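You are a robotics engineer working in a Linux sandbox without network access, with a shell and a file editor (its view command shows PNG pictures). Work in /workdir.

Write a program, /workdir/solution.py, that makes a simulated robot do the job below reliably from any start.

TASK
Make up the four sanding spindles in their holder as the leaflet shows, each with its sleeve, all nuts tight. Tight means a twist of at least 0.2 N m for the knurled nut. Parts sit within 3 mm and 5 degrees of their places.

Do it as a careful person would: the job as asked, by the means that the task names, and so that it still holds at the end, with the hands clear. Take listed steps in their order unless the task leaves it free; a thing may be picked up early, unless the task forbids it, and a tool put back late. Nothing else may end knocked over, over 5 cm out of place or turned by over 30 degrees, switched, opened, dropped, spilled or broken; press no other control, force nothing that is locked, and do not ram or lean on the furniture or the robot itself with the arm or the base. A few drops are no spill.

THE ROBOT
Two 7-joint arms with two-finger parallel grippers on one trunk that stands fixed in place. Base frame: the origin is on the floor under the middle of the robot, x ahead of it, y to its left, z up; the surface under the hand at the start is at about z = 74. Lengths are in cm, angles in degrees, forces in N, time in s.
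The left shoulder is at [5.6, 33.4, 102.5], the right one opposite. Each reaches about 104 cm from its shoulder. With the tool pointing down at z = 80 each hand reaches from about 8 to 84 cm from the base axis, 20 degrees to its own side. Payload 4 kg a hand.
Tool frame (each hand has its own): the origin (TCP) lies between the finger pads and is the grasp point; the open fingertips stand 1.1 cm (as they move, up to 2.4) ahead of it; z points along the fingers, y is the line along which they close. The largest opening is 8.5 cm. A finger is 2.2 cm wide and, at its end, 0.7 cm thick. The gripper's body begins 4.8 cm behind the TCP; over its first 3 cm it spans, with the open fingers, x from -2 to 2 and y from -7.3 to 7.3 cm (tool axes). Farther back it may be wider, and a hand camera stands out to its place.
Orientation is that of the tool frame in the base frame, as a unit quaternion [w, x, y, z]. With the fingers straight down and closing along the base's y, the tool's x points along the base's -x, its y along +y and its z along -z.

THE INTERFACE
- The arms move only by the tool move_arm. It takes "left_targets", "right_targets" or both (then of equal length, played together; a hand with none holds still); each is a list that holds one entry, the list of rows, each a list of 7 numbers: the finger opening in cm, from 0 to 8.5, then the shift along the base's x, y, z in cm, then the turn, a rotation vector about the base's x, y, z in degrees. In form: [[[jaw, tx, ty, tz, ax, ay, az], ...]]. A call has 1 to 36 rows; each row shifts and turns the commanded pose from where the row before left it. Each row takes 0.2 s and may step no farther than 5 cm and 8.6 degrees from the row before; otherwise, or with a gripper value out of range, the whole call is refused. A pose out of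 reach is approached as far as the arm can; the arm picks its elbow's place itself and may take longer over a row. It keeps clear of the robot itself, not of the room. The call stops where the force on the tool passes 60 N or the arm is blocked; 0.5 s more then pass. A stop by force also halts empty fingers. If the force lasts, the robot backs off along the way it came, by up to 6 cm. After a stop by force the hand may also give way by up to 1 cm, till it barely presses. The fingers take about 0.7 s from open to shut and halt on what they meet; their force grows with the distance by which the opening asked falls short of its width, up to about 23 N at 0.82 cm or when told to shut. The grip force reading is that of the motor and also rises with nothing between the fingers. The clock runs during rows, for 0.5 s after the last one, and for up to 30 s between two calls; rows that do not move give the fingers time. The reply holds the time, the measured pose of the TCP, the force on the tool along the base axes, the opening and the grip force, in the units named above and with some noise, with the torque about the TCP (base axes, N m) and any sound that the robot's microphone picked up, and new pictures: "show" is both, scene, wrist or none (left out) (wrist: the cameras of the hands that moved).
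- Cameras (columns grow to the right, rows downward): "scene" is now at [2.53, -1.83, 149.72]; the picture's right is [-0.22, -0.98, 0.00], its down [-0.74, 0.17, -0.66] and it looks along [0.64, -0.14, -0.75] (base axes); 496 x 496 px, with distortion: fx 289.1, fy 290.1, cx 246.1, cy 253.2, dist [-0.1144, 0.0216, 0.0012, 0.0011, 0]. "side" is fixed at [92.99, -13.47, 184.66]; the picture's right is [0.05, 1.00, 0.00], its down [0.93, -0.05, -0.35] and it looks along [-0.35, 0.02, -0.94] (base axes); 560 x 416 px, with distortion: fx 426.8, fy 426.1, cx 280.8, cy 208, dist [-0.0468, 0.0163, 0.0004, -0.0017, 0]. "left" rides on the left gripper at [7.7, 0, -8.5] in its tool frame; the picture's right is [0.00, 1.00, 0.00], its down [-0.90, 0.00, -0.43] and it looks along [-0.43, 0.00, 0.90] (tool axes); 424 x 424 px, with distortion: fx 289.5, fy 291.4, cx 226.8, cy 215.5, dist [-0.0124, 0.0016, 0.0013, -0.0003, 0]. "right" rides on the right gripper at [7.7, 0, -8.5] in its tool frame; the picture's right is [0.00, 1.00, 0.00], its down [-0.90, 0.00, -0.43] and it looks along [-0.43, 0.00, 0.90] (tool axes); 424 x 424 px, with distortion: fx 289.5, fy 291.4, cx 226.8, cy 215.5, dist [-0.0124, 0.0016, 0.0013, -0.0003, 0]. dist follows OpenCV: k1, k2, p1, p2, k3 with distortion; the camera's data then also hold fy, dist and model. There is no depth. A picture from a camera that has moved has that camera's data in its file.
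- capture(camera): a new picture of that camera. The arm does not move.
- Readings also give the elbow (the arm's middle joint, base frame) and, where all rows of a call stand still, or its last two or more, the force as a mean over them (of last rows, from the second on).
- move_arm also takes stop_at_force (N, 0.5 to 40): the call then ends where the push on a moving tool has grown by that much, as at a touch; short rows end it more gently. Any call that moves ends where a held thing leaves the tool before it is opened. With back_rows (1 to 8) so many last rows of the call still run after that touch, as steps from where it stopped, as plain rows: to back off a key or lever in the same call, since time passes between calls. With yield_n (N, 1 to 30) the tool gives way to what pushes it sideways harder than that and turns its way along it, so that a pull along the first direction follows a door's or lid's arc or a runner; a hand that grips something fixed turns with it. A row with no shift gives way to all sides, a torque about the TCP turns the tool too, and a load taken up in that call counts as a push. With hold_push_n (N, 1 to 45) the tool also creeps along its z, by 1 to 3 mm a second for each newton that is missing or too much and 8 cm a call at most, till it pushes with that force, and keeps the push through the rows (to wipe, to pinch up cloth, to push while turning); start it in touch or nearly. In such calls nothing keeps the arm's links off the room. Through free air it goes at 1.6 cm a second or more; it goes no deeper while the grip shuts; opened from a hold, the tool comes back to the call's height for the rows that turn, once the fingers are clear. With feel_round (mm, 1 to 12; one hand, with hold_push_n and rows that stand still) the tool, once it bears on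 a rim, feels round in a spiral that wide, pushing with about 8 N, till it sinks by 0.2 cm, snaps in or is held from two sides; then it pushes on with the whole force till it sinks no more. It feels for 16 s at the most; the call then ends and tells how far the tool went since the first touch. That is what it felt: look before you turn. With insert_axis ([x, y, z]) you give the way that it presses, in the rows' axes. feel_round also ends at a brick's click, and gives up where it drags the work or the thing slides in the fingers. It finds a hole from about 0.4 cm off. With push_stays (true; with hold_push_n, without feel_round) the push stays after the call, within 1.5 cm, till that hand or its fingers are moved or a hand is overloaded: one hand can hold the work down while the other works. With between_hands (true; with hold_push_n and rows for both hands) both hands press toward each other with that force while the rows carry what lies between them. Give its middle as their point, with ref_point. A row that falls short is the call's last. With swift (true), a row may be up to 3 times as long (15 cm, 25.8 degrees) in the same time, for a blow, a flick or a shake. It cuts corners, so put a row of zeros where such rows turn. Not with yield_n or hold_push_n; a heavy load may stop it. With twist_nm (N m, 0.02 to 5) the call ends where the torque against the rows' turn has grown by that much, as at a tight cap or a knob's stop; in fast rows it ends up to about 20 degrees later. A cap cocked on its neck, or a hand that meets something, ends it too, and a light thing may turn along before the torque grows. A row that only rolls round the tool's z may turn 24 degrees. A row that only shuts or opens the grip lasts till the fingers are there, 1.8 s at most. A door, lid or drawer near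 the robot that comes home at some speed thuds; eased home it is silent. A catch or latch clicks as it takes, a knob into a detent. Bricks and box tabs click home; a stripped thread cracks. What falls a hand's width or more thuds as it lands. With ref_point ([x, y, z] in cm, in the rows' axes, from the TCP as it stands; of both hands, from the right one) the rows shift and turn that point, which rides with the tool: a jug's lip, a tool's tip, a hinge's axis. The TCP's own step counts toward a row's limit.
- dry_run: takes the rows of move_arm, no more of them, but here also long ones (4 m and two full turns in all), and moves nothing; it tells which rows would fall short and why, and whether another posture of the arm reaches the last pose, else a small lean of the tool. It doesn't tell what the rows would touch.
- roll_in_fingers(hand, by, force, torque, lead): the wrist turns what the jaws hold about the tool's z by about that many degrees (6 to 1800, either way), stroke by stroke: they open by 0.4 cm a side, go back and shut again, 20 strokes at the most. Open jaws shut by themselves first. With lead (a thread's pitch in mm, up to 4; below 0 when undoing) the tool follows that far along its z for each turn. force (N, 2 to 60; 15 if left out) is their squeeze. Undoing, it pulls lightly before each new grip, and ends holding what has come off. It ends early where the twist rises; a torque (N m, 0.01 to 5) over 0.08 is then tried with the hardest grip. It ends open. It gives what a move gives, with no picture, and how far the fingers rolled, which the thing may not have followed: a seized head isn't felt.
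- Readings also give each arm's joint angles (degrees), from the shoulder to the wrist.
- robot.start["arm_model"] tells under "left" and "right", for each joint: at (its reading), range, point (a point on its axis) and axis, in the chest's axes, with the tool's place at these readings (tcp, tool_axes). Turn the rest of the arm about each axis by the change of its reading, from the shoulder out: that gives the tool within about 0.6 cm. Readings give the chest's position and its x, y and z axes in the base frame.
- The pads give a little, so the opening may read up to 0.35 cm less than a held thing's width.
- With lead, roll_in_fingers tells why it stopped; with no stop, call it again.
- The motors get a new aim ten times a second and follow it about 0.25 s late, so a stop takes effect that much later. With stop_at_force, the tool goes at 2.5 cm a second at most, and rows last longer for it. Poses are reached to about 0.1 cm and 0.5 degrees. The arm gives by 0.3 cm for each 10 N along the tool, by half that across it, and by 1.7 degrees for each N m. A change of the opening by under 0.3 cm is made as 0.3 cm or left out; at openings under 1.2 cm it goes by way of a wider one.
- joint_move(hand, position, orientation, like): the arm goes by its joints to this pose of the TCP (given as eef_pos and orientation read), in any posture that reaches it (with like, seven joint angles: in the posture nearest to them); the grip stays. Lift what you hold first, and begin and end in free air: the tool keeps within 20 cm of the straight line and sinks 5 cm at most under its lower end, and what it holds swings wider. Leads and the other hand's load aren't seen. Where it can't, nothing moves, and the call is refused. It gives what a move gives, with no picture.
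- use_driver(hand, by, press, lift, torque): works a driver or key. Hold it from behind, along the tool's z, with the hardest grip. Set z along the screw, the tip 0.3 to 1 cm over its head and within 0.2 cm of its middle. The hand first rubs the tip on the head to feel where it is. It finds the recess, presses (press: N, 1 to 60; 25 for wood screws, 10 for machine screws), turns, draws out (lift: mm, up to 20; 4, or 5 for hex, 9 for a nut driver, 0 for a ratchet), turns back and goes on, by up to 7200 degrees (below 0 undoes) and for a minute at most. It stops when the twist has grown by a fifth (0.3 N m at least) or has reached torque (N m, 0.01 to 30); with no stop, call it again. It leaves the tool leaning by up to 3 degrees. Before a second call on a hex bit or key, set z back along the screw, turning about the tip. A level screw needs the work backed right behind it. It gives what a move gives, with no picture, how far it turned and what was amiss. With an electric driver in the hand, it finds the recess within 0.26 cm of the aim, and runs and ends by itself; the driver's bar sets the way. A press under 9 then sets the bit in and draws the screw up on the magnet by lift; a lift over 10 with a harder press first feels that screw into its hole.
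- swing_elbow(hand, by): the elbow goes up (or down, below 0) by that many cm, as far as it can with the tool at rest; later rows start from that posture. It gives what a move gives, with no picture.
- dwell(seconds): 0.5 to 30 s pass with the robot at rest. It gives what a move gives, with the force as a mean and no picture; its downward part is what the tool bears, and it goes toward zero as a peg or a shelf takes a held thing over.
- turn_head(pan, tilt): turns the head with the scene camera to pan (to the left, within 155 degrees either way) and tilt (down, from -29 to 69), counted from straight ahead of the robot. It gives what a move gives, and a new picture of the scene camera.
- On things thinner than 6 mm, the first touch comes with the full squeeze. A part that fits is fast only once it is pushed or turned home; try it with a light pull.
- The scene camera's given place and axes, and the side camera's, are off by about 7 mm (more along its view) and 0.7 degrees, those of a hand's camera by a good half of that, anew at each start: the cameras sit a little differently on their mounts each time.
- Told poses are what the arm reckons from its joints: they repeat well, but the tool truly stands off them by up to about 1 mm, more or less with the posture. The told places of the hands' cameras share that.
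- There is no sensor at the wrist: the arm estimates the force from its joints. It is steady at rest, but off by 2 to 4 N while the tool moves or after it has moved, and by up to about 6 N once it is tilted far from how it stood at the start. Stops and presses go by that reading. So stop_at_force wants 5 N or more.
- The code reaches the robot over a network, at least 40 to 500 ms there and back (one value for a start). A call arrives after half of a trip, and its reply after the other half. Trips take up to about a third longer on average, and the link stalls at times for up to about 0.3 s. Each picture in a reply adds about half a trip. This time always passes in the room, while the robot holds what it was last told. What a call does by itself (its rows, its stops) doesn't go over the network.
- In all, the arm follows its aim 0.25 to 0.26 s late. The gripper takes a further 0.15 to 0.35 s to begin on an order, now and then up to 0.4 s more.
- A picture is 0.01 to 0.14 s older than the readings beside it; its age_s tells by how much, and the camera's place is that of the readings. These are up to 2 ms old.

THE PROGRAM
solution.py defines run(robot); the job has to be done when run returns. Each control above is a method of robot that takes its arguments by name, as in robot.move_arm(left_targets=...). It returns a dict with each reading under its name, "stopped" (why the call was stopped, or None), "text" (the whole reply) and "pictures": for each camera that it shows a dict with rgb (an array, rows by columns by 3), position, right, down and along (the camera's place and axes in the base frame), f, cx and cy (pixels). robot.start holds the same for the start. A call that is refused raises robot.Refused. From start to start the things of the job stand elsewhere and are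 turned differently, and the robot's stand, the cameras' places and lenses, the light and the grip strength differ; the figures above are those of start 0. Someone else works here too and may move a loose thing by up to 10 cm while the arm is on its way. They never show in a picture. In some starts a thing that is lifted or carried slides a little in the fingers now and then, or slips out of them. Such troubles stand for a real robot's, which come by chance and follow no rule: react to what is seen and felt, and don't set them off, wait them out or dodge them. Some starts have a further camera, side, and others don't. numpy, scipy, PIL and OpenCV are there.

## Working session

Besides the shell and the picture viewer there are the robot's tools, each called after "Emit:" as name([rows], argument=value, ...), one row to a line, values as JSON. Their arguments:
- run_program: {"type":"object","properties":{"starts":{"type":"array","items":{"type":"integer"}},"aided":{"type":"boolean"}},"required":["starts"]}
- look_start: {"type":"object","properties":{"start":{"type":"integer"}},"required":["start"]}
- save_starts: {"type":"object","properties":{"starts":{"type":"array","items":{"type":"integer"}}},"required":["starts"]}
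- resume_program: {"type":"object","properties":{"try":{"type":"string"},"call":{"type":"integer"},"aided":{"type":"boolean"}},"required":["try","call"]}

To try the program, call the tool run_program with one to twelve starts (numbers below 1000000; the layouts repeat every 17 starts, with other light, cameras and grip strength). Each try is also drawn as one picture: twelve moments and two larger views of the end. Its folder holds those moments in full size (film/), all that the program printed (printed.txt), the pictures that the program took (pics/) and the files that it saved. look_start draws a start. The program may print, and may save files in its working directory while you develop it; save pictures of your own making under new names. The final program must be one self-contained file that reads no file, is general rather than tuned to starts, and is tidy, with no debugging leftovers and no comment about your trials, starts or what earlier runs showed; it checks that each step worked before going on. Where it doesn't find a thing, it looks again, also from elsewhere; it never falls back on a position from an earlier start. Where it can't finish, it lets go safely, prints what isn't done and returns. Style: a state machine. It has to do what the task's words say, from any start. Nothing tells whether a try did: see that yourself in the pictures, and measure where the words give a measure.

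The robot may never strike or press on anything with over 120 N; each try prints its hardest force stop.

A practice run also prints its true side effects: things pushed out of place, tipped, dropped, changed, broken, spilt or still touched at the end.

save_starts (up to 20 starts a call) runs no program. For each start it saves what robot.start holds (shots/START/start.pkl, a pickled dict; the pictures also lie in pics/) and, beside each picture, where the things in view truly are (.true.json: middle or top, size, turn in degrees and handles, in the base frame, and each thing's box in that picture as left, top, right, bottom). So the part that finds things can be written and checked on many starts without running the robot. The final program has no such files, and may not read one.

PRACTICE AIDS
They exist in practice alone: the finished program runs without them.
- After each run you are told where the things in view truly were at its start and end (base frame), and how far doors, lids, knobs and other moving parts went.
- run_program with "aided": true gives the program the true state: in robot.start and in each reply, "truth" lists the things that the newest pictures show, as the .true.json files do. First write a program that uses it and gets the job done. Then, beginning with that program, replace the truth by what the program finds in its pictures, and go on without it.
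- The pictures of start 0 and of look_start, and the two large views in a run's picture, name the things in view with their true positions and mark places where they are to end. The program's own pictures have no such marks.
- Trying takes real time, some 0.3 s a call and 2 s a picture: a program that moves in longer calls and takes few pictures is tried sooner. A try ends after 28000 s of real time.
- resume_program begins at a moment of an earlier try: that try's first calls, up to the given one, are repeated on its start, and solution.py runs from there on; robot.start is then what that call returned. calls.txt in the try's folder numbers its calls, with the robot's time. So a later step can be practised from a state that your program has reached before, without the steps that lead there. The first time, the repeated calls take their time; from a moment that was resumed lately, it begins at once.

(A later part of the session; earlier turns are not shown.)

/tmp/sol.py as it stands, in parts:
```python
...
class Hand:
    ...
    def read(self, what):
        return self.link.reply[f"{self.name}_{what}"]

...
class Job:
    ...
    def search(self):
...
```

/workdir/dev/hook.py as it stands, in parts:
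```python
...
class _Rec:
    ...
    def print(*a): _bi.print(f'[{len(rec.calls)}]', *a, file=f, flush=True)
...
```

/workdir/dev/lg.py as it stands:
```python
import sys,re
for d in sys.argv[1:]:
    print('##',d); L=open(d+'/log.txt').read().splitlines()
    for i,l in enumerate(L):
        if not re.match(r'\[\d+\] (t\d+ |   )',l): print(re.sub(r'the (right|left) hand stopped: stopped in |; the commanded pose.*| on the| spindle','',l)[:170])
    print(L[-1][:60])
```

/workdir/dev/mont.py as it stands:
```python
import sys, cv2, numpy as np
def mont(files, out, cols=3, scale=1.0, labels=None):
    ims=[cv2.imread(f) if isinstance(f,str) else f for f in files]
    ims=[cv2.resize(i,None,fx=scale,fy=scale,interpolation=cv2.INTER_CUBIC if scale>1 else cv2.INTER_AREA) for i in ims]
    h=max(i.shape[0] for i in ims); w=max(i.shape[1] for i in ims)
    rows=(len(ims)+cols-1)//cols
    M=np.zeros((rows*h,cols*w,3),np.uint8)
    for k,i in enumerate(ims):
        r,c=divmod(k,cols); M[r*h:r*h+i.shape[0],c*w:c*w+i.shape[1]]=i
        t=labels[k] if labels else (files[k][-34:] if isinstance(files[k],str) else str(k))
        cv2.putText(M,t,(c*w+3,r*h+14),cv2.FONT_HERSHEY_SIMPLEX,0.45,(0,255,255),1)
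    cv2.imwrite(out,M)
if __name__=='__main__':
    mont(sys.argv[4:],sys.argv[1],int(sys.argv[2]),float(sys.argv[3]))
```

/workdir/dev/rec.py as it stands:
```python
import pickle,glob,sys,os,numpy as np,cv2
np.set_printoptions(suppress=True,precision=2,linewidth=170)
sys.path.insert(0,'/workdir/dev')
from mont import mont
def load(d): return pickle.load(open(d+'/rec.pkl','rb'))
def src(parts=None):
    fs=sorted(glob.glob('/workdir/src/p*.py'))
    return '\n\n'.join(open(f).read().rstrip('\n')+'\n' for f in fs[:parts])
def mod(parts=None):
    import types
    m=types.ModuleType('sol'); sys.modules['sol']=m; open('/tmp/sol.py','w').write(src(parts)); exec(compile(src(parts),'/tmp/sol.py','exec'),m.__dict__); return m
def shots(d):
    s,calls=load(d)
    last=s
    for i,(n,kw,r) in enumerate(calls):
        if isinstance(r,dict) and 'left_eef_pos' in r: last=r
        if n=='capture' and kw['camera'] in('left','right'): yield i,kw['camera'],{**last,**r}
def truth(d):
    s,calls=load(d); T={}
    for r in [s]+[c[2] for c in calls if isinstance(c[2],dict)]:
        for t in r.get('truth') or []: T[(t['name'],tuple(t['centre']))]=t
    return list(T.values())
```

Emit:
run_program(starts=[35,37,51,52,53,54,55,56,57,58,60,61], aided=true)

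```text
start 35: the program ran to its end; ended at 2120 s after 997 calls; force stops 0; side effects: none; picture: runs/022_start35/film.png
truly, at the start (base frame, cm): thin sanding sleeve middle [53.6, 11.1, 76.5], turned -68.0 degrees; small sanding sleeve middle [76.4, -41.5, 76.5], turned 86.0 degrees; small rubber drum middle [69.5, -45.4, 76.5], turned -106.0 degrees; small washer middle [70.1, 16.4, 76.3], turned -98.0 degrees; medium sanding sleeve middle [56.9, -25.4, 76.5], turned 158.0 degrees; medium rubber drum middle [78.2, -29.9, 76.5], turned 169.0 degrees; medium washer middle [69.3, 10.7, 76.3], turned -98.0 degrees; large sanding sleeve middle [67.3, -56.5, 76.5], turned 113.0 degrees; large rubber drum middle [84.3, -65.7, 76.5], turned -112.0 degrees; large washer middle [71.0, 22.7, 76.3], turned -98.0 degrees; knurled nut middle [76.1, -6.4, 74.7], turned 69.0 degrees; knurled nut middle [74.6, -23.6, 74.7], turned 52.0 degrees; knurled nut middle [46.9, 5.5, 74.7], turned 125.0 degrees; knurled nut middle [86.1, 9.2, 74.7], turned -105.0 degrees
truly, at the end (base frame, cm): thin sanding sleeve middle [67.8, -7.0, 79.7], turned -18.0 degrees; small sanding sleeve middle [67.8, -14.0, 79.7], turned -177.0 degrees; small rubber drum middle [67.8, -14.0, 79.7], turned -22.0 degrees; small washer middle [67.8, -14.0, 82.3], turned -44.0 degrees; medium sanding sleeve middle [67.9, -22.0, 79.7], turned -137.0 degrees; medium rubber drum middle [67.8, -22.0, 79.7], turned -120.0 degrees; medium washer middle [67.8, -22.0, 82.3], turned -75.0 degrees; large sanding sleeve middle [67.8, -30.8, 79.7], turned -151.0 degrees; large rubber drum middle [67.8, -30.8, 79.7], turned 24.0 degrees; large washer middle [67.8, -30.7, 82.3], turned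 -75.0 degrees; knurled nut middle [67.8, -22.0, 83.2], turned 121.0 degrees; knurled nut middle [67.8, -7.0, 83.0], turned 88.0 degrees; knurled nut middle [67.8, -14.0, 83.2], turned 158.0 degrees; knurled nut middle [67.8, -30.8, 83.2], turned -104.0 degrees; washer stand middle [69.8, 14.3, 75.4], turned -98.0 degrees

start 37: the program ran to its end; ended at 2485 s after 1130 calls; force stops 0; side effects: none; picture: runs/022_start37/film.png
truly, at the start (base frame, cm): thin sanding sleeve middle [28.6, 18.7, 76.5], turned 29.0 degrees; small sanding sleeve middle [67.4, -50.8, 76.5], turned -107.0 degrees; small rubber drum middle [38.4, -53.9, 76.5], turned -61.0 degrees; small washer middle [53.9, 13.8, 76.3], turned -93.0 degrees; medium sanding sleeve middle [30.3, -26.8, 76.5], turned -12.0 degrees; medium rubber drum middle [37.7, -19.7, 76.5], turned 78.0 degrees; medium washer middle [53.6, 8.0, 76.3], turned -93.0 degrees; large sanding sleeve middle [67.3, -27.3, 76.5], turned 92.0 degrees; large rubber drum middle [51.3, -47.9, 76.5], turned -85.0 degrees; large washer middle [54.1, 20.1, 76.3], turned -93.0 degrees; knurled nut middle [61.5, 29.9, 74.7], turned 26.0 degrees; knurled nut middle [69.5, -2.8, 74.7], turned -55.0 degrees; knurled nut middle [63.0, -18.5, 74.7], turned -73.0 degrees; knurled nut middle [65.8, 17.9, 74.7], turned 161.0 degrees; washer stand middle [53.8, 11.6, 75.4], turned -93.0 degrees
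truly, at the end (base frame, cm): thin sanding sleeve middle [52.8, -12.0, 79.7], turned 142.0 degrees; small sanding sleeve middle [52.8, -19.0, 79.7], turned -6.0 degrees; small rubber drum middle [52.8, -19.0, 79.7], turned 42.0 degrees; small washer middle [52.8, -19.0, 82.3], turned -84.0 degrees; medium sanding sleeve middle [52.8, -27.0, 79.7], turned 52.0 degrees; medium rubber drum middle [52.8, -27.0, 79.7], turned -158.0 degrees; medium washer middle [52.8, -27.0, 82.3], turned -63.0 degrees; large sanding sleeve middle [52.8, -35.8, 79.7], turned 151.0 degrees; large rubber drum middle [52.8, -35.8, 79.7], turned 12.0 degrees; large washer middle [52.8, -35.7, 82.3], turned -76.0 degrees; knurled nut middle [52.8, -27.0, 83.2], turned -100.0 degrees; knurled nut middle [52.8, -19.0, 83.2], turned -63.0 degrees; knurled nut middle [52.8, -12.0, 82.9], turned -135.0 degrees; knurled nut middle [52.8, -35.8, 83.2], turned 144.0 degrees; washer stand middle [53.7, 11.6, 75.4], turned -92.0 degrees

start 51: the program ran to its end; ended at 2009 s after 882 calls; force stops 0; side effects: none; picture: runs/022_start51/film.png
truly, at the start (base frame, cm): thin sanding sleeve middle [52.8, -11.8, 76.5], turned 155.0 degrees; small sanding sleeve middle [63.2, -38.7, 76.5], turned -38.0 degrees; small rubber drum middle [55.6, -63.7, 76.5], turned -25.0 degrees; small washer middle [64.1, 24.6, 76.3], turned -92.0 degrees; medium sanding sleeve middle [73.1, -28.2, 76.5], turned 171.0 degrees; medium rubber drum middle [68.9, -62.1, 76.5], turned -44.0 degrees; medium washer middle [63.9, 18.8, 76.3], turned -92.0 degrees; large sanding sleeve middle [48.2, -26.0, 76.5], turned -55.0 degrees; large rubber drum middle [73.1, -36.4, 76.5], turned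 -57.0 degrees; large washer middle [64.3, 30.9, 76.3], turned -92.0 degrees; knurled nut middle [72.0, -20.8, 74.7], turned -12.0 degrees; knurled nut middle [78.3, 15.3, 74.7], turned 112.0 degrees; knurled nut middle [52.6, 29.6, 74.7], turned 155.0 degrees; knurled nut middle [44.9, 3.3, 74.7], turned 26.0 degrees; washer stand middle [64.0, 22.4, 75.4], turned -92.0 degrees
truly, at the end (base frame, cm): thin sanding sleeve middle [62.8, -2.0, 79.7], turned -155.0 degrees; small sanding sleeve middle [62.8, -9.0, 79.7], turned 43.0 degrees; small rubber drum middle [62.8, -9.0, 79.7], turned 81.0 degrees; small washer middle [62.8, -8.9, 82.3], turned -52.0 degrees; medium sanding sleeve middle [62.8, -16.9, 79.7], turned -123.0 degrees; medium rubber drum middle [62.8, -16.9, 79.7], turned 54.0 degrees; medium washer middle [62.8, -16.9, 82.3], turned -59.0 degrees; large sanding sleeve middle [62.8, -25.8, 79.7], turned 10.0 degrees; large rubber drum middle [62.8, -25.8, 79.7], turned 10.0 degrees; large washer middle [62.8, -25.7, 82.3], turned -59.0 degrees; knurled nut middle [62.8, -9.0, 83.2], turned 66.0 degrees; knurled nut middle [62.8, -17.0, 83.2], turned 99.0 degrees; knurled nut middle [62.8, -25.8, 83.2], turned 145.0 degrees; knurled nut middle [62.8, -2.0, 83.0], turned 27.0 degrees; washer stand middle [64.0, 22.4, 75.4], turned -92.0 degrees

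start 52: the program ran to its end; ended at 2306 s after 983 calls; force stops 0; side effects: none; picture: runs/022_start52/film.png
truly, at the start (base frame, cm): thin sanding sleeve middle [53.6, 11.1, 76.5], turned -68.0 degrees; small sanding sleeve middle [76.4, -41.5, 76.5], turned 86.0 degrees; small rubber drum middle [69.5, -45.4, 76.5], turned -106.0 degrees; small washer middle [70.1, 16.4, 76.3], turned -98.0 degrees; medium sanding sleeve middle [56.9, -25.4, 76.5], turned 158.0 degrees; medium rubber drum middle [78.2, -29.9, 76.5], turned 169.0 degrees; medium washer middle [69.3, 10.7, 76.3], turned -98.0 degrees; large sanding sleeve middle [67.3, -56.5, 76.5], turned 113.0 degrees; large rubber drum middle [84.3, -65.7, 76.5], turned -112.0 degrees; large washer middle [71.0, 22.7, 76.3], turned -98.0 degrees; knurled nut middle [76.1, -6.4, 74.7], turned 69.0 degrees; knurled nut middle [74.6, -23.6, 74.7], turned 52.0 degrees; knurled nut middle [46.9, 5.5, 74.7], turned 125.0 degrees; knurled nut middle [86.1, 9.2, 74.7], turned -105.0 degrees; washer stand middle [69.8, 14.3, 75.4], turned -98.0 degrees
truly, at the end (base frame, cm): thin sanding sleeve middle [67.8, -7.0, 79.7], turned -42.0 degrees; small sanding sleeve middle [67.7, -14.0, 79.7], turned 136.0 degrees; small rubber drum middle [67.8, -14.0, 79.7], turned -24.0 degrees; small washer middle [67.8, -13.9, 82.3], turned -35.0 degrees; medium sanding sleeve middle [67.8, -22.0, 79.7], turned -137.0 degrees; medium rubber drum middle [67.8, -22.0, 79.7], turned -116.0 degrees; medium washer middle [67.8, -22.1, 82.3], turned -93.0 degrees; large sanding sleeve middle [67.8, -30.8, 79.7], turned -151.0 degrees; large rubber drum middle [67.8, -30.8, 79.7], turned 55.0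 degrees; large washer middle [67.9, -30.8, 82.3], turned -81.0 degrees; knurled nut middle [67.8, -22.0, 83.2], turned 119.0 degrees; knurled nut middle [67.8, -7.0, 83.0], turned 139.0 degrees; knurled nut middle [67.8, -14.0, 83.2], turned 153.0 degrees; knurled nut middle [67.8, -30.8, 83.2], turned -126.0 degrees; washer stand middle [69.8, 14.3, 75.4], turned -98.0 degrees

start 53: the program ran to its end; ended at 2013 s after 942 calls; force stops 0; side effects: none; picture: runs/022_start53/film.png
truly, at the start (base frame, cm): thin sanding sleeve middle [63.1, 16.5, 76.5], turned 164.0 degrees; small sanding sleeve middle [72.0, -60.8, 76.5], turned 137.0 degrees; small rubber drum middle [61.3, -55.8, 76.5], turned -83.0 degrees; small washer middle [52.4, 21.2, 76.3], turned -98.0 degrees; medium sanding sleeve middle [34.2, -28.5, 76.5], turned 112.0 degrees; medium rubber drum middle [50.4, -61.0, 76.5], turned 3.0 degrees; medium washer middle [51.6, 15.5, 76.3], turned -98.0 degrees; large sanding sleeve middle [44.5, -19.9, 76.5], turned -70.0 degrees; large rubber drum middle [57.3, -40.5, 76.5], turned 19.0 degrees; large washer middle [53.3, 27.4, 76.3], turned -98.0 degrees; knurled nut middle [32.2, -7.1, 74.7], turned -83.0 degrees; knurled nut middle [59.2, -0.2, 74.7], turned 133.0 degrees; knurled nut middle [64.6, -1.2, 74.7], turned 114.0 degrees; knurled nut middle [33.0, 12.8, 74.7], turned 24.0 degrees; washer stand middle [52.1, 19.0, 75.4], turned -98.0 degrees
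truly, at the end (base frame, cm): thin sanding sleeve middle [52.8, -7.0, 79.7], turned 179.0 degrees; small sanding sleeve middle [52.8, -14.0, 79.7], turned -129.0 degrees; small rubber drum middle [52.8, -14.0, 79.7], turned 10.0 degrees; small washer middle [52.8, -13.9, 82.3], turned -62.0 degrees; medium sanding sleeve middle [52.8, -22.0, 79.7], turned -177.0 degrees; medium rubber drum middle [52.8, -22.0, 79.7], turned 111.0 degrees; medium washer middle [52.8, -21.9, 82.3], turned -68.0 degrees; large sanding sleeve middle [52.8, -30.8, 79.7], turned 6.0 degrees; large rubber drum middle [52.8, -30.8, 79.7], turned 151.0 degrees; large washer middle [52.8, -30.8, 82.3], turned -112.0 degrees; knurled nut middle [52.8, -7.0, 82.9], turned -169.0 degrees; knurled nut middle [52.8, -22.0, 83.2], turned 144.0 degrees; knurled nut middle [52.8, -14.0, 83.2], turned 138.0 degrees; knurled nut middle [52.8, -30.8, 83.2], turned 101.0 degrees; washer stand middle [52.1, 19.0, 75.4], turned -98.0 degrees

start 54: the program ran to its end; ended at 1994 s after 1000 calls; force stops 0; side effects: none; picture: runs/022_start54/film.png
truly, at the start (base frame, cm): thin sanding sleeve middle [28.6, 18.7, 76.5], turned 29.0 degrees; small sanding sleeve middle [67.4, -50.8, 76.5], turned -107.0 degrees; small rubber drum middle [38.4, -53.9, 76.5], turned -61.0 degrees; small washer middle [53.9, 13.8, 76.3], turned -93.0 degrees; medium sanding sleeve middle [30.3, -26.8, 76.5], turned -12.0 degrees; medium rubber drum middle [37.7, -19.7, 76.5], turned 78.0 degrees; medium washer middle [53.6, 8.0, 76.3], turned -93.0 degrees; large sanding sleeve middle [67.3, -27.3, 76.5], turned 92.0 degrees; large rubber drum middle [51.3, -47.9, 76.5], turned -85.0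 degrees; large washer middle [54.1, 20.1, 76.3], turned -93.0 degrees; knurled nut middle [61.5, 29.9, 74.7], turned 26.0 degrees; knurled nut middle [69.5, -2.8, 74.7], turned -55.0 degrees; knurled nut middle [63.0, -18.5, 74.7], turned -73.0 degrees; knurled nut middle [65.8, 17.9, 74.7], turned 161.0 degrees; washer stand middle [53.8, 11.6, 75.4], turned -93.0 degrees
truly, at the end (base frame, cm): thin sanding sleeve middle [52.8, -12.0, 79.7], turned 145.0 degrees; small sanding sleeve middle [52.8, -19.0, 79.7], turned -6.0 degrees; small rubber drum middle [52.8, -19.0, 79.7], turned 43.0 degrees; small washer middle [52.8, -18.9, 82.3], turned -57.0 degrees; medium sanding sleeve middle [52.8, -27.0, 79.7], turned 65.0 degrees; medium rubber drum middle [52.8, -27.0, 79.7], turned 131.0 degrees; medium washer middle [52.8, -26.9, 82.3], turned -61.0 degrees; large sanding sleeve middle [52.8, -35.8, 79.7], turned 151.0 degrees; large rubber drum middle [52.8, -35.8, 79.7], turned 8.0 degrees; large washer middle [52.8, -35.7, 82.3], turned -67.0 degrees; knurled nut middle [52.8, -27.0, 83.2], turned 17.0 degrees; knurled nut middle [52.8, -19.0, 83.2], turned -33.0 degrees; knurled nut middle [52.8, -12.0, 82.9], turned -128.0 degrees; knurled nut middle [52.8, -35.8, 83.2], turned 160.0 degrees; washer stand middle [53.8, 11.6, 75.4], turned -92.0 degrees

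start 55: the program ran to its end; ended at 1918 s after 885 calls; force stops 0; side effects: none; picture: runs/022_start55/film.png
truly, at the start (base frame, cm): thin sanding sleeve middle [48.2, 0.6, 76.5], turned -34.0 degrees; small sanding sleeve middle [70.7, -49.3, 76.5], turned 69.0 degrees; small rubber drum middle [80.5, -59.2, 76.5], turned 99.0 degrees; small washer middle [61.3, 15.7, 76.3], turned -113.0 degrees; medium sanding sleeve middle [69.2, -28.3, 76.5], turned -70.0 degrees; medium rubber drum middle [50.7, -44.2, 76.5], turned 51.0 degrees; medium washer middle [59.0, 10.3, 76.3], turned -113.0 degrees; large sanding sleeve middle [49.0, -30.2, 76.5], turned 150.0 degrees; large rubber drum middle [39.5, -45.8, 76.5], turned -6.0 degrees; large washer middle [63.7, 21.5, 76.3], turned -113.0 degrees; knurled nut middle [51.6, -11.4, 74.7], turned 47.0 degrees; knurled nut middle [46.2, -14.7, 74.7], turned 98.0 degrees; knurled nut middle [71.4, 23.7, 74.7], turned 74.0 degrees; knurled nut middle [70.5, 10.6, 74.7], turned -86.0 degrees; washer stand middle [60.4, 13.7, 75.4], turned -113.0 degrees
truly, at the end (base frame, cm): thin sanding sleeve middle [62.8, -12.0, 79.7], turned 1.0 degrees; small sanding sleeve middle [62.8, -19.0, 79.7], turned 168.0 degrees; small rubber drum middle [62.8, -19.0, 79.7], turned -175.0 degrees; small washer middle [62.8, -18.9, 82.3], turned -48.0 degrees; medium sanding sleeve middle [62.8, -27.0, 79.7], turned 20.0 degrees; medium rubber drum middle [62.8, -27.0, 79.7], turned 137.0 degrees; medium washer middle [62.8, -27.0, 82.3], turned -78.0 degrees; large sanding sleeve middle [62.8, -35.8, 79.7], turned -140.0 degrees; large rubber drum middle [62.8, -35.8, 79.7], turned 88.0 degrees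; large washer middle [62.8, -35.7, 82.3], turned -58.0 degrees; knurled nut middle [62.8, -19.0, 83.2], turned 65.0 degrees; knurled nut middle [62.8, -12.0, 82.9], turned -6.0 degrees; knurled nut middle [62.8, -27.0, 83.2], turned 81.0 degrees; knurled nut middle [62.8, -35.8, 83.2], turned -76.0 degrees; washer stand middle [60.4, 13.7, 75.4], turned -113.0 degrees

start 56: the program ran to its end; ended at 1915 s after 907 calls; force stops 0; side effects: none; picture: runs/022_start56/film.png
truly, at the start (base frame, cm): thin sanding sleeve middle [44.2, -20.5, 76.5], turned 48.0 degrees; small sanding sleeve middle [42.8, -51.6, 76.5], turned 30.0 degrees; small rubber drum middle [40.2, -63.2, 76.5], turned 109.0 degrees; small washer middle [62.7, 15.5, 76.3], turned -81.0 degrees; medium sanding sleeve middle [51.2, -41.2, 76.5], turned -137.0 degrees; medium rubber drum middle [61.2, -56.5, 76.5], turned 145.0 degrees; medium washer middle [63.6, 9.8, 76.3], turned -81.0 degrees; large sanding sleeve middle [73.8, -18.8, 76.5], turned 31.0 degrees; large rubber drum middle [52.3, -21.2, 76.5], turned -59.0 degrees; large washer middle [61.7, 21.8, 76.3], turned -81.0 degrees; knurled nut middle [49.7, -33.4, 74.7], turned -96.0 degrees; knurled nut middle [86.0, 8.1, 74.7], turned -4.0 degrees; knurled nut middle [74.1, -9.5, 74.7], turned 175.0 degrees; knurled nut middle [47.6, 10.9, 74.7], turned -158.0 degrees; washer stand middle [63.1, 13.4, 75.4], turned -81.0 degrees
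truly, at the end (base frame, cm): thin sanding sleeve middle [62.8, -12.0, 79.7], turned 105.0 degrees; small sanding sleeve middle [62.8, -18.9, 79.7], turned 131.0 degrees; small rubber drum middle [62.8, -18.9, 79.7], turned -142.0 degrees; small washer middle [62.8, -18.9, 82.3], turned -41.0 degrees; medium sanding sleeve middle [62.8, -27.0, 79.7], turned -53.0 degrees; medium rubber drum middle [62.8, -27.0, 79.7], turned -125.0 degrees; medium washer middle [62.8, -26.9, 82.3], turned -64.0 degrees; large sanding sleeve middle [62.8, -35.8, 79.7], turned 94.0 degrees; large rubber drum middle [62.8, -35.8, 79.7], turned 2.0 degrees; large washer middle [62.8, -35.7, 82.3], turned -46.0 degrees; knurled nut middle [62.8, -12.0, 83.0], turned -37.0 degrees; knurled nut middle [62.8, -35.8, 83.2], turned 58.0 degrees; knurled nut middle [62.8, -27.0, 83.2], turned -169.0 degrees; knurled nut middle [62.8, -19.0, 83.2], turned -142.0 degrees; washer stand middle [63.0, 13.4, 75.4], turned -81.0 degrees

start 57: the program ran to its end; ended at 1974 s after 950 calls; force stops 0; side effects: none; picture: runs/022_start57/film.png
truly, at the start (base frame, cm): thin sanding sleeve middle [59.3, -1.0, 76.5], turned 144.0 degrees; small sanding sleeve middle [49.8, -39.2, 76.5], turned -177.0 degrees; small rubber drum middle [71.2, -61.7, 76.5], turned 110.0 degrees; small washer middle [59.8, 16.8, 76.3], turned -63.0 degrees; medium sanding sleeve middle [70.8, -15.7, 76.5], turned -25.0 degrees; medium rubber drum middle [50.1, -25.2, 76.5], turned -42.0 degrees; medium washer middle [62.5, 11.7, 76.3], turned -63.0 degrees; large sanding sleeve middle [59.3, -47.5, 76.5], turned -119.0 degrees; large rubber drum middle [80.8, -34.6, 76.5], turned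 105.0 degrees; large washer middle [57.0, 22.4, 76.3], turned -63.0 degrees; knurled nut middle [51.1, -12.7, 74.7], turned -155.0 degrees; knurled nut middle [48.9, -5.1, 74.7], turned -27.0 degrees; knurled nut middle [36.5, -0.2, 74.7], turned -180.0 degrees; knurled nut middle [77.1, 25.8, 74.7], turned -160.0 degrees; washer stand middle [60.8, 14.9, 75.4], turned -63.0 degrees
truly, at the end (base frame, cm): thin sanding sleeve middle [62.8, -7.0, 79.7], turned 148.0 degrees; small sanding sleeve middle [62.8, -14.0, 79.7], turned -95.0 degrees; small rubber drum middle [62.8, -14.0, 79.7], turned -161.0 degrees; small washer middle [62.9, -13.9, 82.3], turned -31.0 degrees; medium sanding sleeve middle [62.8, -22.0, 79.7], turned 54.0 degrees; medium rubber drum middle [62.8, -22.0, 79.7], turned 21.0 degrees; medium washer middle [62.8, -21.9, 82.3], turned -20.0 degrees; large sanding sleeve middle [62.8, -30.8, 79.7], turned -30.0 degrees; large rubber drum middle [62.8, -30.8, 79.7], turned 168.0 degrees; large washer middle [56.9, 22.1, 76.6], turned -64.0 degrees; knurled nut middle [62.8, -14.0, 83.2], turned -166.0 degrees; knurled nut middle [62.8, -7.0, 83.0], turned -32.0 degrees; knurled nut middle [62.8, -22.0, 83.2], turned 157.0 degrees; knurled nut middle [77.1, 25.8, 74.7], turned -160.0 degrees; washer stand middle [60.7, 15.0, 75.4], turned -62.0 degrees

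start 58: the program ran to its end; ended at 1952 s after 919 calls; force stops 0; side effects: none; picture: runs/022_start58/film.png
truly, at the start (base frame, cm): thin sanding sleeve middle [53.8, -20.5, 76.5], turned 160.0 degrees; small sanding sleeve middle [42.1, -34.0, 76.5], turned -92.0 degrees; small rubber drum middle [53.4, -47.0, 76.5], turned -136.0 degrees; small washer middle [66.0, 10.1, 76.3], turned -93.0 degrees; medium sanding sleeve middle [51.1, -61.3, 76.5], turned -33.0 degrees; medium rubber drum middle [57.1, -72.2, 76.5], turned 152.0 degrees; medium washer middle [65.8, 4.3, 76.3], turned -93.0 degrees; large sanding sleeve middle [71.6, -20.1, 76.5], turned 163.0 degrees; large rubber drum middle [75.6, -46.7, 76.5], turned 171.0 degrees; large washer middle [66.3, 16.4, 76.3], turned -93.0 degrees; knurled nut middle [76.1, -11.0, 74.7], turned 91.0 degrees; knurled nut middle [50.8, 10.9, 74.7], turned 58.0 degrees; knurled nut middle [72.7, 6.2, 74.7], turned -160.0 degrees; knurled nut middle [76.5, -2.8, 74.7], turned -114.0 degrees; washer stand middle [65.9, 7.9, 75.4], turned -93.0 degrees
truly, at the end (base frame, cm): thin sanding sleeve middle [62.8, -12.0, 79.7], turned -140.0 degrees; small sanding sleeve middle [62.8, -19.0, 79.7], turned -15.0 degrees; small rubber drum middle [62.8, -19.0, 79.7], turned -47.0 degrees; small washer middle [62.8, -19.0, 82.3], turned -44.0 degrees; medium sanding sleeve middle [62.8, -27.0, 79.7], turned 75.0 degrees; medium rubber drum middle [62.8, -27.0, 79.7], turned -99.0 degrees; medium washer middle [62.8, -27.0, 82.3], turned -50.0 degrees; large sanding sleeve middle [62.8, -35.8, 79.7], turned -130.0 degrees; large rubber drum middle [62.8, -35.8, 79.7], turned -118.0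 degrees; large washer middle [62.8, -35.7, 82.3], turned -55.0 degrees; knurled nut middle [62.8, -19.0, 83.2], turned 100.0 degrees; knurled nut middle [62.8, -12.0, 83.0], turned 105.0 degrees; knurled nut middle [62.8, -27.0, 83.2], turned -176.0 degrees; knurled nut middle [62.8, -35.8, 83.2], turned -100.0 degrees; washer stand middle [65.9, 7.9, 75.4], turned -93.0 degrees

start 60: the program ran to its end; ended at 2338 s after 877 calls; force stops 0; side effects: none; picture: runs/022_start60/film.png
truly, at the start (base frame, cm): thin sanding sleeve middle [76.2, 0.6, 76.5], turned 128.0 degrees; small sanding sleeve middle [36.9, -67.8, 76.5], turned 74.0 degrees; small rubber drum middle [67.1, -48.3, 76.5], turned 144.0 degrees; small washer middle [57.4, 7.9, 76.3], turned -112.0 degrees; medium sanding sleeve middle [75.4, -63.5, 76.5], turned 162.0 degrees; medium rubber drum middle [51.9, -57.9, 76.5], turned -42.0 degrees; medium washer middle [55.3, 2.5, 76.3], turned -112.0 degrees; large sanding sleeve middle [50.8, -41.6, 76.5], turned 9.0 degrees; large rubber drum middle [42.3, -23.6, 76.5], turned 60.0 degrees; large washer middle [59.8, 13.7, 76.3], turned -112.0 degrees; knurled nut middle [72.0, 13.7, 74.7], turned 110.0 degrees; knurled nut middle [43.5, -2.6, 74.7], turned -115.0 degrees; knurled nut middle [65.9, -17.8, 74.7], turned 4.0 degrees; knurled nut middle [39.0, 11.8, 74.7], turned 111.0 degrees; washer stand middle [56.6, 5.8, 75.4], turned -112.0 degrees
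truly, at the end (base frame, cm): thin sanding sleeve middle [57.8, -17.0, 79.7], turned 137.0 degrees; small sanding sleeve middle [57.8, -24.0, 79.7], turned -165.0 degrees; small rubber drum middle [57.8, -24.0, 79.7], turned -131.0 degrees; small washer middle [57.8, -23.9, 82.3], turned -82.0 degrees; medium sanding sleeve middle [57.8, -32.0, 79.7], turned -103.0 degrees; medium rubber drum middle [57.8, -32.0, 79.7], turned 57.0 degrees; medium washer middle [57.9, -31.9, 82.3], turned -77.0 degrees; large sanding sleeve middle [57.8, -40.8, 79.7], turned 88.0 degrees; large rubber drum middle [57.8, -40.8, 79.7], turned 118.0 degrees; large washer middle [57.8, -40.7, 82.3], turned -73.0 degrees; knurled nut middle [57.8, -40.8, 83.2], turned 107.0 degrees; knurled nut middle [57.8, -24.0, 83.2], turned -117.0 degrees; knurled nut middle [57.8, -17.0, 83.0], turned 30.0 degrees; knurled nut middle [57.8, -32.0, 83.2], turned 126.0 degrees; washer stand middle [56.6, 5.8, 75.4], turned -112.0 degrees

start 61: the program ran to its end; ended at 2374 s after 980 calls; force stops 0; side effects: none; picture: runs/022_start61/film.png
truly, at the start (base frame, cm): thin sanding sleeve middle [78.5, 15.3, 76.5], turned 126.0 degrees; small sanding sleeve middle [52.4, -62.0, 76.5], turned 27.0 degrees; small rubber drum middle [76.7, -36.1, 76.5], turned -44.0 degrees; small washer middle [67.1, 14.1, 76.3], turned -95.0 degrees; medium sanding sleeve middle [71.8, -50.8, 76.5], turned 3.0 degrees; medium rubber drum middle [69.2, -37.9, 76.5], turned 123.0 degrees; medium washer middle [66.6, 8.3, 76.3], turned -95.0 degrees; large sanding sleeve middle [58.7, -52.3, 76.5], turned -68.0 degrees; large rubber drum middle [57.4, -78.2, 76.5], turned 39.0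 degrees; large washer middle [67.7, 20.4, 76.3], turned -95.0 degrees; knurled nut middle [56.9, -0.7, 74.7], turned 90.0 degrees; knurled nut middle [46.1, -6.9, 74.7], turned 136.0 degrees; knurled nut middle [48.5, -12.8, 74.7], turned -94.0 degrees; knurled nut middle [75.2, -2.7, 74.7], turned -168.0 degrees; washer stand middle [66.9, 11.9, 75.4], turned -95.0 degrees
truly, at the end (base frame, cm): thin sanding sleeve middle [62.8, -12.0, 79.7], turned 150.0 degrees; small sanding sleeve middle [62.8, -18.9, 79.7], turned 133.0 degrees; small rubber drum middle [62.8, -19.0, 79.7], turned 17.0 degrees; small washer middle [62.8, -19.1, 82.3], turned -46.0 degrees; medium sanding sleeve middle [62.8, -27.0, 79.7], turned 93.0 degrees; medium rubber drum middle [62.8, -27.0, 79.7], turned -151.0 degrees; medium washer middle [62.8, -26.9, 82.3], turned -52.0 degrees; large sanding sleeve middle [62.8, -35.8, 79.7], turned 27.0 degrees; large rubber drum middle [62.8, -35.8, 79.7], turned 155.0 degrees; large washer middle [62.8, -35.8, 82.3], turned -63.0 degrees; knurled nut middle [62.8, -19.0, 83.2], turned 79.0 degrees; knurled nut middle [62.8, -12.0, 82.9], turned 45.0 degrees; knurled nut middle [62.8, -27.0, 83.2], turned -93.0 degrees; knurled nut middle [62.8, -35.8, 83.2], turned -56.0 degrees; washer stand middle [66.9, 11.9, 75.4], turned -95.0 degrees
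```

```bash
cd /workdir; python3 dev/lg.py runs/022* | cut -c1-150; cat dev/cl.py dev/tl.py dev/pv.py
```

```text
## runs/022_start35
[139] large drum large: the part is not as it was seen
[160] large drum large: row 5 (right hand): the held thing left the tool
[229] thin sleeve thin: row 8 (right hand): the held thing left the tool
[271] small sleeve small: row 7 (right hand): the held thing left the tool
[433] medium washer medium: row 9 (right hand): the held thing left the tool
[995] All fours are made up; twists felt at the nuts: 0.32, 0.31, 0.24, 0.33 N m.
[997] t2120 finish right [ 32.97 -56.04 102.11] F[0.5, -1.4,
## runs/022_start37
[113] medium drum medium: row 7 (right hand): the held thing left the tool
[364] medium sleeve medium: the part does not go on
[456] small washer small: the part is not as it was seen
[549] large washer large: row 6 (right hand): the held thing left the tool
[828] nut medium: row 7 (left hand): the held thing left the tool
[1129] All fours are made up; twists felt at the nuts: 0.54, 0.61, 0.52, 0.56 N m.
[1130] t2485 finish right [ 32.97 -55.91 101.97] F[-0.3, 1.3
## runs/022_start51
[346] medium washer medium: row 2 (right hand): the held thing left the tool
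[880] All fours are made up; twists felt at the nuts: 0.53, 0.49, 0.44, 0.54 N m.
[882] t2009 finish right [ 33.11 -56.07 102.07] F[1.6, 1.2, 
## runs/022_start52
[115] medium drum medium: row 5 (right hand): the held thing left the tool
[207] thin sleeve thin: row 7 (left hand): the held thing left the tool
[243] small sleeve small: the part is not as it was seen
[247] small sleeve small: the part is not as it was seen
[981] All fours are made up; twists felt at the nuts: 0.36, 0.35, 0.37, 0.41 N m.
[983] t2306 finish right [ 32.98 -55.98 101.97] F[2.3, -4.1,
## runs/022_start53
[455] large washer large: the part is not as it was seen
[941] All fours are made up; twists felt at the nuts: 0.43, 0.40, 0.36, 0.38 N m.
[942] t2013 finish right [ 33.16 -56.09 101.96] F[-0.7, -1.0
## runs/022_start54
[920] nut large: not home yet
[999] All fours are made up; twists felt at the nuts: 0.32, 0.36, 0.37, 0.37 N m.
[1000] t1994 finish right [ 32.95 -56.02 102.1 ] F[-0.8, 0.3
## runs/022_start55
[389] large washer large: row 4 (right hand): the held thing left the tool
[430] nut thin: row 8 (right hand): the held thing left the tool
[884] All fours are made up; twists felt at the nuts: 0.41, 0.46, 0.35, 0.38 N m.
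[885] t1918 finish right [ 32.96 -56.14 101.96] F[0.8, -0.8,
## runs/022_start56
[106] medium drum medium: row 9 (right hand): the held thing left the tool
[338] medium washer medium: the part is not as it was seen
[906] All fours are made up; twists felt at the nuts: 0.38, 0.44, 0.39, 0.45 N m.
[907] t1915 finish right [ 32.88 -56.03 101.94] F[1.8, 2.1, 
## runs/022_start57
[410] large washer large: row 5 (left hand): the held thing left the tool
[426] large washer large: the part is not as it was seen
[440] large washer large: the part is not as it was seen
[457] large washer large: the part is not as it was seen
[474] large washer large: the part is not as it was seen
[489] large washer large: the part is not as it was seen
[509] large washer large: the part is not as it was seen
[526] large washer large: the part is not as it was seen
[540] large washer large: the part is not as it was seen
[555] large washer large: the part is not as it was seen
[572] large washer large: the part is not as it was seen
[587] large washer large: the part is not as it was seen
[607] large washer large: the part is not as it was seen
[623] large washer large: the part is not as it was seen
[637] large washer large: the part is not as it was seen
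[948] Not done: large washer large; nut large
[950] t1974 finish right [ 32.97 -56.12 102.04] F[2.6, -0.1,
## runs/022_start58
[918] All fours are made up; twists felt at the nuts: 0.46, 0.51, 0.50, 0.46 N m.
[919] t1952 finish right [ 33.13 -56.   101.96] F[1.0, 1.7, 
## runs/022_start60
[287] large sleeve large: the part does not sit in the fingers as it should
[876] All fours are made up; twists felt at the nuts: 0.52, 0.54, 0.56, 0.48 N m.
[877] t2338 finish right [ 32.95 -55.98 101.88] F[-1.0, -0.4
## runs/022_start61
[119] medium drum medium: the fingers shut to 3.53 cm, not part
[806] nut large: row 4 (right hand): the held thing left the tool
[979] All fours are made up; twists felt at the nuts: 0.58, 0.63, 0.68, 0.62 N m.
[980] t2374 finish right [ 32.9  -55.99 101.93] F[0.6, 1.7, 
# cl.py run a b : calls a..b (1-based) with joints
from rec import *
r,s=sys.argv[1].split('_'); d=f'/workdir/runs/{int(r):03d}_start{s}'
st,calls=load(d)
for i in range(int(sys.argv[2])-1,min(int(sys.argv[3]),len(calls))):
    n,kw,r=calls[i]
    h=kw.get('hand') or kw.get('camera') or ('left' if 'left_targets' in kw else 'right')
    if isinstance(r,str): print(i+1,n,r); continue
    o={k:v for k,v in kw.items() if 'targets' not in k and k not in('hand','camera')}
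    if n=='move_arm':
        R=np.array(kw[h+'_targets'][0]); o['rows']=len(R); o['sum']=R[:,1:].sum(0).round(1).tolist(); o['jaw']=round(R[-1,0],2)
    if h+'_eef_pos' not in r: print(i+1,n,h); continue
    print(i+1,n,h[0],o,'->',r[h+'_eef_pos'],'J',np.round(r[h+'_joint angles']).astype(int).tolist(),'E',np.round(r[h+'_elbow']).astype(int).tolist(),'F',r[h+'_ft_force'],'o',r[h+'_opening'],(r['stopped'] or '')[:100], r['text'][r['text'].find('out of reach')-120:][:330].replace('\n',' ') if 'out of reach' in r['text'] else '')
# tl.py run_start name lo hi : true places of things whose name contains the word, when they change
from rec import *
r,s=sys.argv[1].split('_'); st,calls=load(f'/workdir/runs/{int(r):03d}_start{s}'); last=None
for i,(n,kw,r) in enumerate(calls):
    if not(int(sys.argv[3])<=i+1<=int(sys.argv[4])) or not isinstance(r,dict): continue
    now=[(t['centre'],t['tilt']) for t in r.get('truth') or [] if sys.argv[2] in t['name']]
    if now!=last: print(i+1,n,r.get('t'),now,'L',r.get('left_eef_pos'),'R',r.get('right_eef_pos'))
    last=now
# pv.py cols scale run:call ...  -> montage of the newest capture at or before each call number of the log
from rec import *
C={};ims=[];lab=[]
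for a in sys.argv[3:]:
    d,ns=a.split(':'); r,s=d.split('_'); d=f'/workdir/runs/{int(r):03d}_start{s}'
    if d not in C: C[d]=list(shots(d))
    for n in ns.split(','):
        i,h,r=[x for x in C[d] if x[0]<int(n)][-1]; ims.append(np.array(r['pictures'][h]['rgb'])[...,::-1].copy()); lab.append(f'{s}:{i+1} {h[0]}')
mont(ims,'/workdir/dev/m.png',int(sys.argv[1]),float(sys.argv[2]),lab)
```

```bash
cd /workdir; python3 dev/tl.py 22_57 'large washer' 395 440 | cut -c1-200; python3 dev/cl.py 22_57 405 412 | cut -c1-250; sed -n '/^\[40[0-9]\]/,/^\[44[0-9]\]/p' runs/022_start57/log.txt | cut -c1-170; python3 dev/pv.py 4 0.9 22_57:404,409,415,426,430,440,445,457
```

```text
395 capture None [([57.0, 22.4, 76.3], 0)] L None R None
408 move_arm 702.0 [([57.0, 22.5, 76.4], 1)] L [56.93, 22.51, 78.14] R [32.95, -56.0, 102.03]
410 move_arm 703.9 [([56.9, 22.1, 76.6], 40)] L [56.85, 22.43, 84.95] R [32.95, -56.0, 102.03]
405 move_arm l {'rows': 1, 'sum': [-0.0, 0.0, -0.1, -0.0, -0.1, 0.2], 'jaw': np.float64(6.5)} -> [56.82, 22.41, 78.05] J [19, 46, 12, 91, -12, 45, 26] E [35, 24, 132] F [-0.2, 0.5, -0.9] o 6.52  
406 move_arm l {'rows': 1, 'sum': [0.1, 0.0, 0.0, -0.0, -0.1, 0.2], 'jaw': np.float64(6.5)} -> [56.94, 22.4, 78.07] J [19, 46, 12, 90, -12, 45, 25] E [35, 24, 132] F [-0.9, -0.5, -2.2] o 6.52  
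407 move_arm l {'rows': 1, 'sum': [-0.0, 0.0, 0.0, -0.0, -0.1, -0.1], 'jaw': np.float64(6.5)} -> [56.93, 22.5, 78.05] J [19, 46, 12, 90, -12, 45, 25] E [35, 24, 131] F [-1.2, -1.3, -2.4] o 6.52  
408 move_arm l {'rows': 1, 'sum': [0.0, 0.0, 0.0, 0.0, 0.0, 0.0], 'jaw': np.float64(0.0)} -> [56.93, 22.51, 78.14] J [19, 46, 12, 91, -12, 44, 26] E [35, 24, 132] F [-1.6, -0.8, 1.8] o 4.84  
409 capture left
410 move_arm l {'rows': 9, 'sum': [0.0, -0.0, 12.9, 0.4, 0.1, -0.3], 'jaw': np.float64(0.0)} -> [56.85, 22.43, 84.95] J [20, 40, 13, 88, -10, 53, 24] E [32, 24, 135] F [-1.1, 0.3, -1.7] o 3.4 stopped in row 5 (left hand): the held thing left the tool
411 move_arm l {'rows': 1, 'sum': [0.0, 0.0, 0.0, 0.0, 0.0, 0.0], 'jaw': np.float64(6.5)} -> [56.87, 22.47, 84.96] J [19, 40, 13, 88, -10, 53, 24] E [32, 25, 135] F [-1.5, 0.2, -2.6] o 6.56  
412 move_arm l {'rows': 5, 'sum': [0.0, 0.0, 6.0, -0.0, 0.1, 0.1], 'jaw': np.float64(6.5)} -> [56.82, 22.46, 91.0] J [20, 35, 14, 84, -9, 62, 23] E [29, 25, 137] F [-1.4, -0.3, -2.3] o 6.56  
[401] t693 approach left [56.9  22.38 80.92] F[0.8, -0.2, -2.3]
[409] t702 measure_held [56.95 22.51 76.15] d[ 0.01 -0.08  0.  ] tilt 0.0 g-0.09 s0.90 v0.79 o4.84 gf44.8
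[409] t702 grasp left [56.93 22.51 78.14] F[-1.6, -0.8, 1.8] foot 2.20
[410] large washer on the large spindle: the left hand stopped: stopped in row 5 (left hand): the held thing left the tool; the commanded pose is now the measured one
[412] t707 recover left [56.82 22.46 91.  ] F[-1.4, -0.3, -2.3]
[414] t709 search left [56.86 22.4  96.02] F[-1.0, 1.0, -1.6]
[414] t709 choose left [56.86 22.4  96.02] F[-1.0, 1.0, -1.6]
[418] t715 search left [56.79 22.47 95.98] F[-1.1, -0.4, -0.9]
[418] t715 choose left [56.79 22.47 95.98] F[-1.1, -0.4, -0.9]
[424] t724 search left [56.87 22.43 95.93] F[-2.2, -0.6, -3.0]
[424] t724 choose left [56.82 22.15 76.15] w165 l0 c3.0
[426] large washer on the large spindle: the part is not as it was seen
[427] t728 recover left [56.8  22.13 90.97] F[-1.9, -1.3, -1.8]
[427] t728 choose left [56.8  22.13 90.97] F[-1.9, -1.3, -1.8]
[429] t730 search left [56.75 22.16 95.95] F[-1.6, -2.1, -2.6]
[429] t730 choose left [56.75 22.16 95.95] F[-1.6, -2.1, -2.6]
[432] t734 search left [56.74 22.11 95.94] F[-0.2, 1.7, -1.1]
[432] t734 choose left [56.74 22.11 95.94] F[-0.2, 1.7, -1.1]
[437] t742 search left [56.71 22.12 95.92] F[-1.6, -0.3, -1.6]
[437] t742 choose left [56.79 22.17 76.15] w215 l0 c3.0
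[440] large washer on the large spindle: the part is not as it was seen
```

View /workdir/dev/m.png

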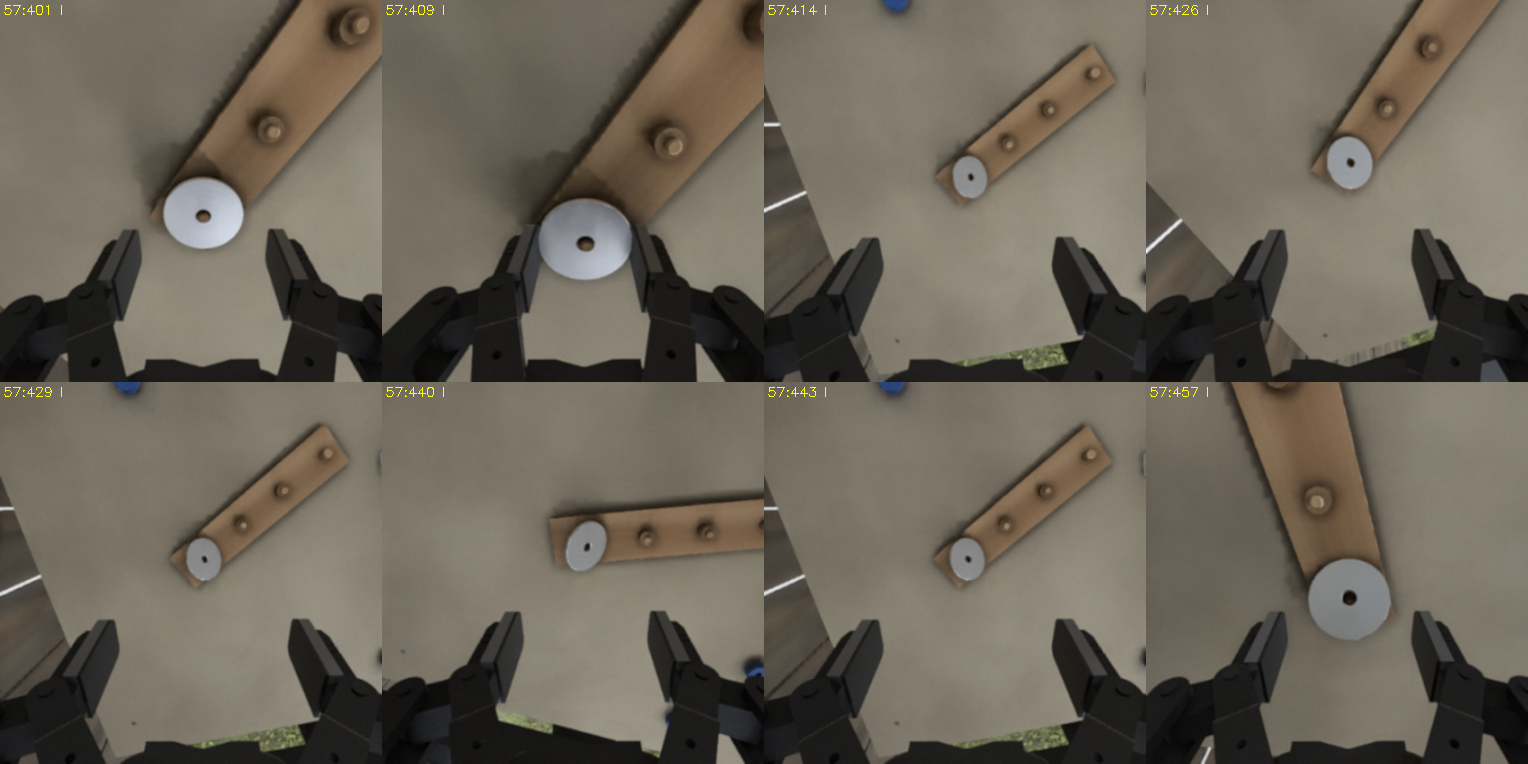

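```bash
cd /workdir; cat > dev/sl2.py <<'E'
from rec import *
import re
for d in sorted(sum([glob.glob('/workdir/runs/'+a) for a in sys.argv[1:]],[])):
    st,calls=load(d); log=open(d+'/log.txt').read()
    for i,(n,kw,r) in enumerate(calls):
        if isinstance(r,dict) and 'left the tool' in (r.get('stopped') or ''):
            h='left' if 'left_targets' in kw else 'right'
            j=i
            while not(calls[j][0]=='capture'): j-=1
            g=[c[2] for c in calls[:j] if h+'_eef_pos' in c[2]][-1]; p=np.array(r[h+'_eef_pos'])
            m=re.search(rf'\[{i+1}\] (.*?) on the',log); name=m.group(1) if m else '?'
            w=name.split(); T=None
            for c in calls[i+1:i+8]:
                ts=[t for t in c[2].get('truth') or [] if all(x in t['name'] for x in w) and 'stand' not in t['name']]
                if ts: T=min(ts,key=lambda t:np.linalg.norm(np.array(t['centre'])-p))
            print(d[-11:-8],d[-2:],i+1,f'{name:14s}','t+%.1f'%(r['t']-g['t']),'up %.1f'%(p[2]-g[h+'_eef_pos'][2]),'away %.0f'%np.linalg.norm((p-g[h+'_eef_pos'])[:2]),T and ('lands %.0f off z %.1f tilt %s'%(np.linalg.norm((T['centre']-p)[:2]),T['centre'][2]-74,T['tilt'])))
E
python3 dev/sl2.py '010*' '020*' '022*'
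```

```text
010 17 106 medium drum    t+2.3 up 11.2 away 0 lands 5 off z 1.9 tilt 90
010 17 297 small washer   t+11.1 up -3.0 away 0 lands 1 off z 0.1 tilt 0
010 19 290 large sleeve   t+6.1 up 12.7 away 10 lands 1 off z 2.5 tilt 0
010 19 380 medium washer  t+5.5 up 12.7 away 20 lands 1 off z 0.1 tilt 0
010 21 78 small drum     t+9.1 up 12.3 away 66 lands 3 off z 2.5 tilt 0
010 25 468 large washer   t+2.1 up -7.4 away 0 lands 6 off z 0.1 tilt 0
010 28 210 small sleeve   t+3.7 up 12.4 away 0 lands 0 off z 2.5 tilt 0
010 28 449 large washer   t+3.2 up 10.4 away 0 lands 0 off z 0.1 tilt 0
010 28 547 nut            t+5.5 up 14.2 away 12 lands 11 off z 8.9 tilt 0
020 34 417 large washer   t+1.7 up 6.0 away 0 lands 0 off z 0.1 tilt 0
020 34 433 large washer   t+1.8 up 7.8 away 0 lands 0 off z 0.1 tilt 0
020 35 103 medium drum    t+5.4 up 12.4 away 28 lands 5 off z 2.5 tilt 0
020 35 278 medium sleeve  t+2.6 up 12.6 away 0 lands 0 off z 2.5 tilt 0
020 35 291 medium sleeve  t+1.9 up 7.6 away 0 lands 0 off z 2.5 tilt 0
020 35 438 small washer   t+4.1 up 14.3 away 6 lands 21 off z 0.1 tilt 180
020 37 574 nut            t+5.0 up 14.3 away 16 lands 5 off z 1.4 tilt 90
020 46 69 small drum     t+2.7 up -9.3 away 0 lands 0 off z 2.5 tilt 0
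020 46 396 medium washer  t+2.4 up -10.4 away 0 lands 4 off z 0.1 tilt 0
020 46 543 nut            t+4.3 up 14.2 away 8 lands 5 off z 8.9 tilt 0
020 47 445 nut            t+3.5 up 14.2 away 0 lands 0 off z 0.7 tilt 0
020 48 625 nut            t+5.9 up 14.1 away 23 lands 13 off z 9.0 tilt 0
022 35 160 large drum     t+1.8 up -5.9 away 0 lands 20 off z 2.5 tilt 0
022 35 229 thin sleeve    t+2.4 up 10.8 away 0 lands 0 off z 2.5 tilt 0
022 35 271 small sleeve   t+4.7 up 12.2 away 18 lands 5 off z 2.5 tilt 0
022 35 433 medium washer  t+2.5 up 12.9 away 0 lands 0 off z 0.1 tilt 0
022 37 113 medium drum    t+4.9 up 12.4 away 13 lands 26 off z 1.9 tilt 90
022 37 549 large washer   t+2.2 up 8.2 away 0 lands 0 off z 0.1 tilt 0
022 37 828 nut            t+7.7 up 14.2 away 39 lands 9 off z 8.9 tilt 0
022 51 346 medium washer  t+1.1 up 2.1 away 0 lands 1 off z 0.1 tilt 0
022 52 115 medium drum    t+4.8 up 12.4 away 9 lands 4 off z 2.5 tilt 0
022 52 207 thin sleeve    t+5.2 up 12.2 away 19 lands 3 off z 2.5 tilt 0
022 55 389 large washer   t+4.9 up 14.8 away 8 lands 3 off z 0.1 tilt 0
022 55 430 nut            t+2.1 up 10.0 away 0 lands 0 off z 0.7 tilt 0
022 56 106 medium drum    t+2.3 up 11.4 away 0 lands 0 off z 2.5 tilt 0
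022 57 410 large washer   t+1.9 up 6.8 away 0 lands 0 off z 2.6 tilt 40
022 61 806 nut            t+8.5 up 14.0 away 34 lands 10 off z 9.2 tilt 0
```

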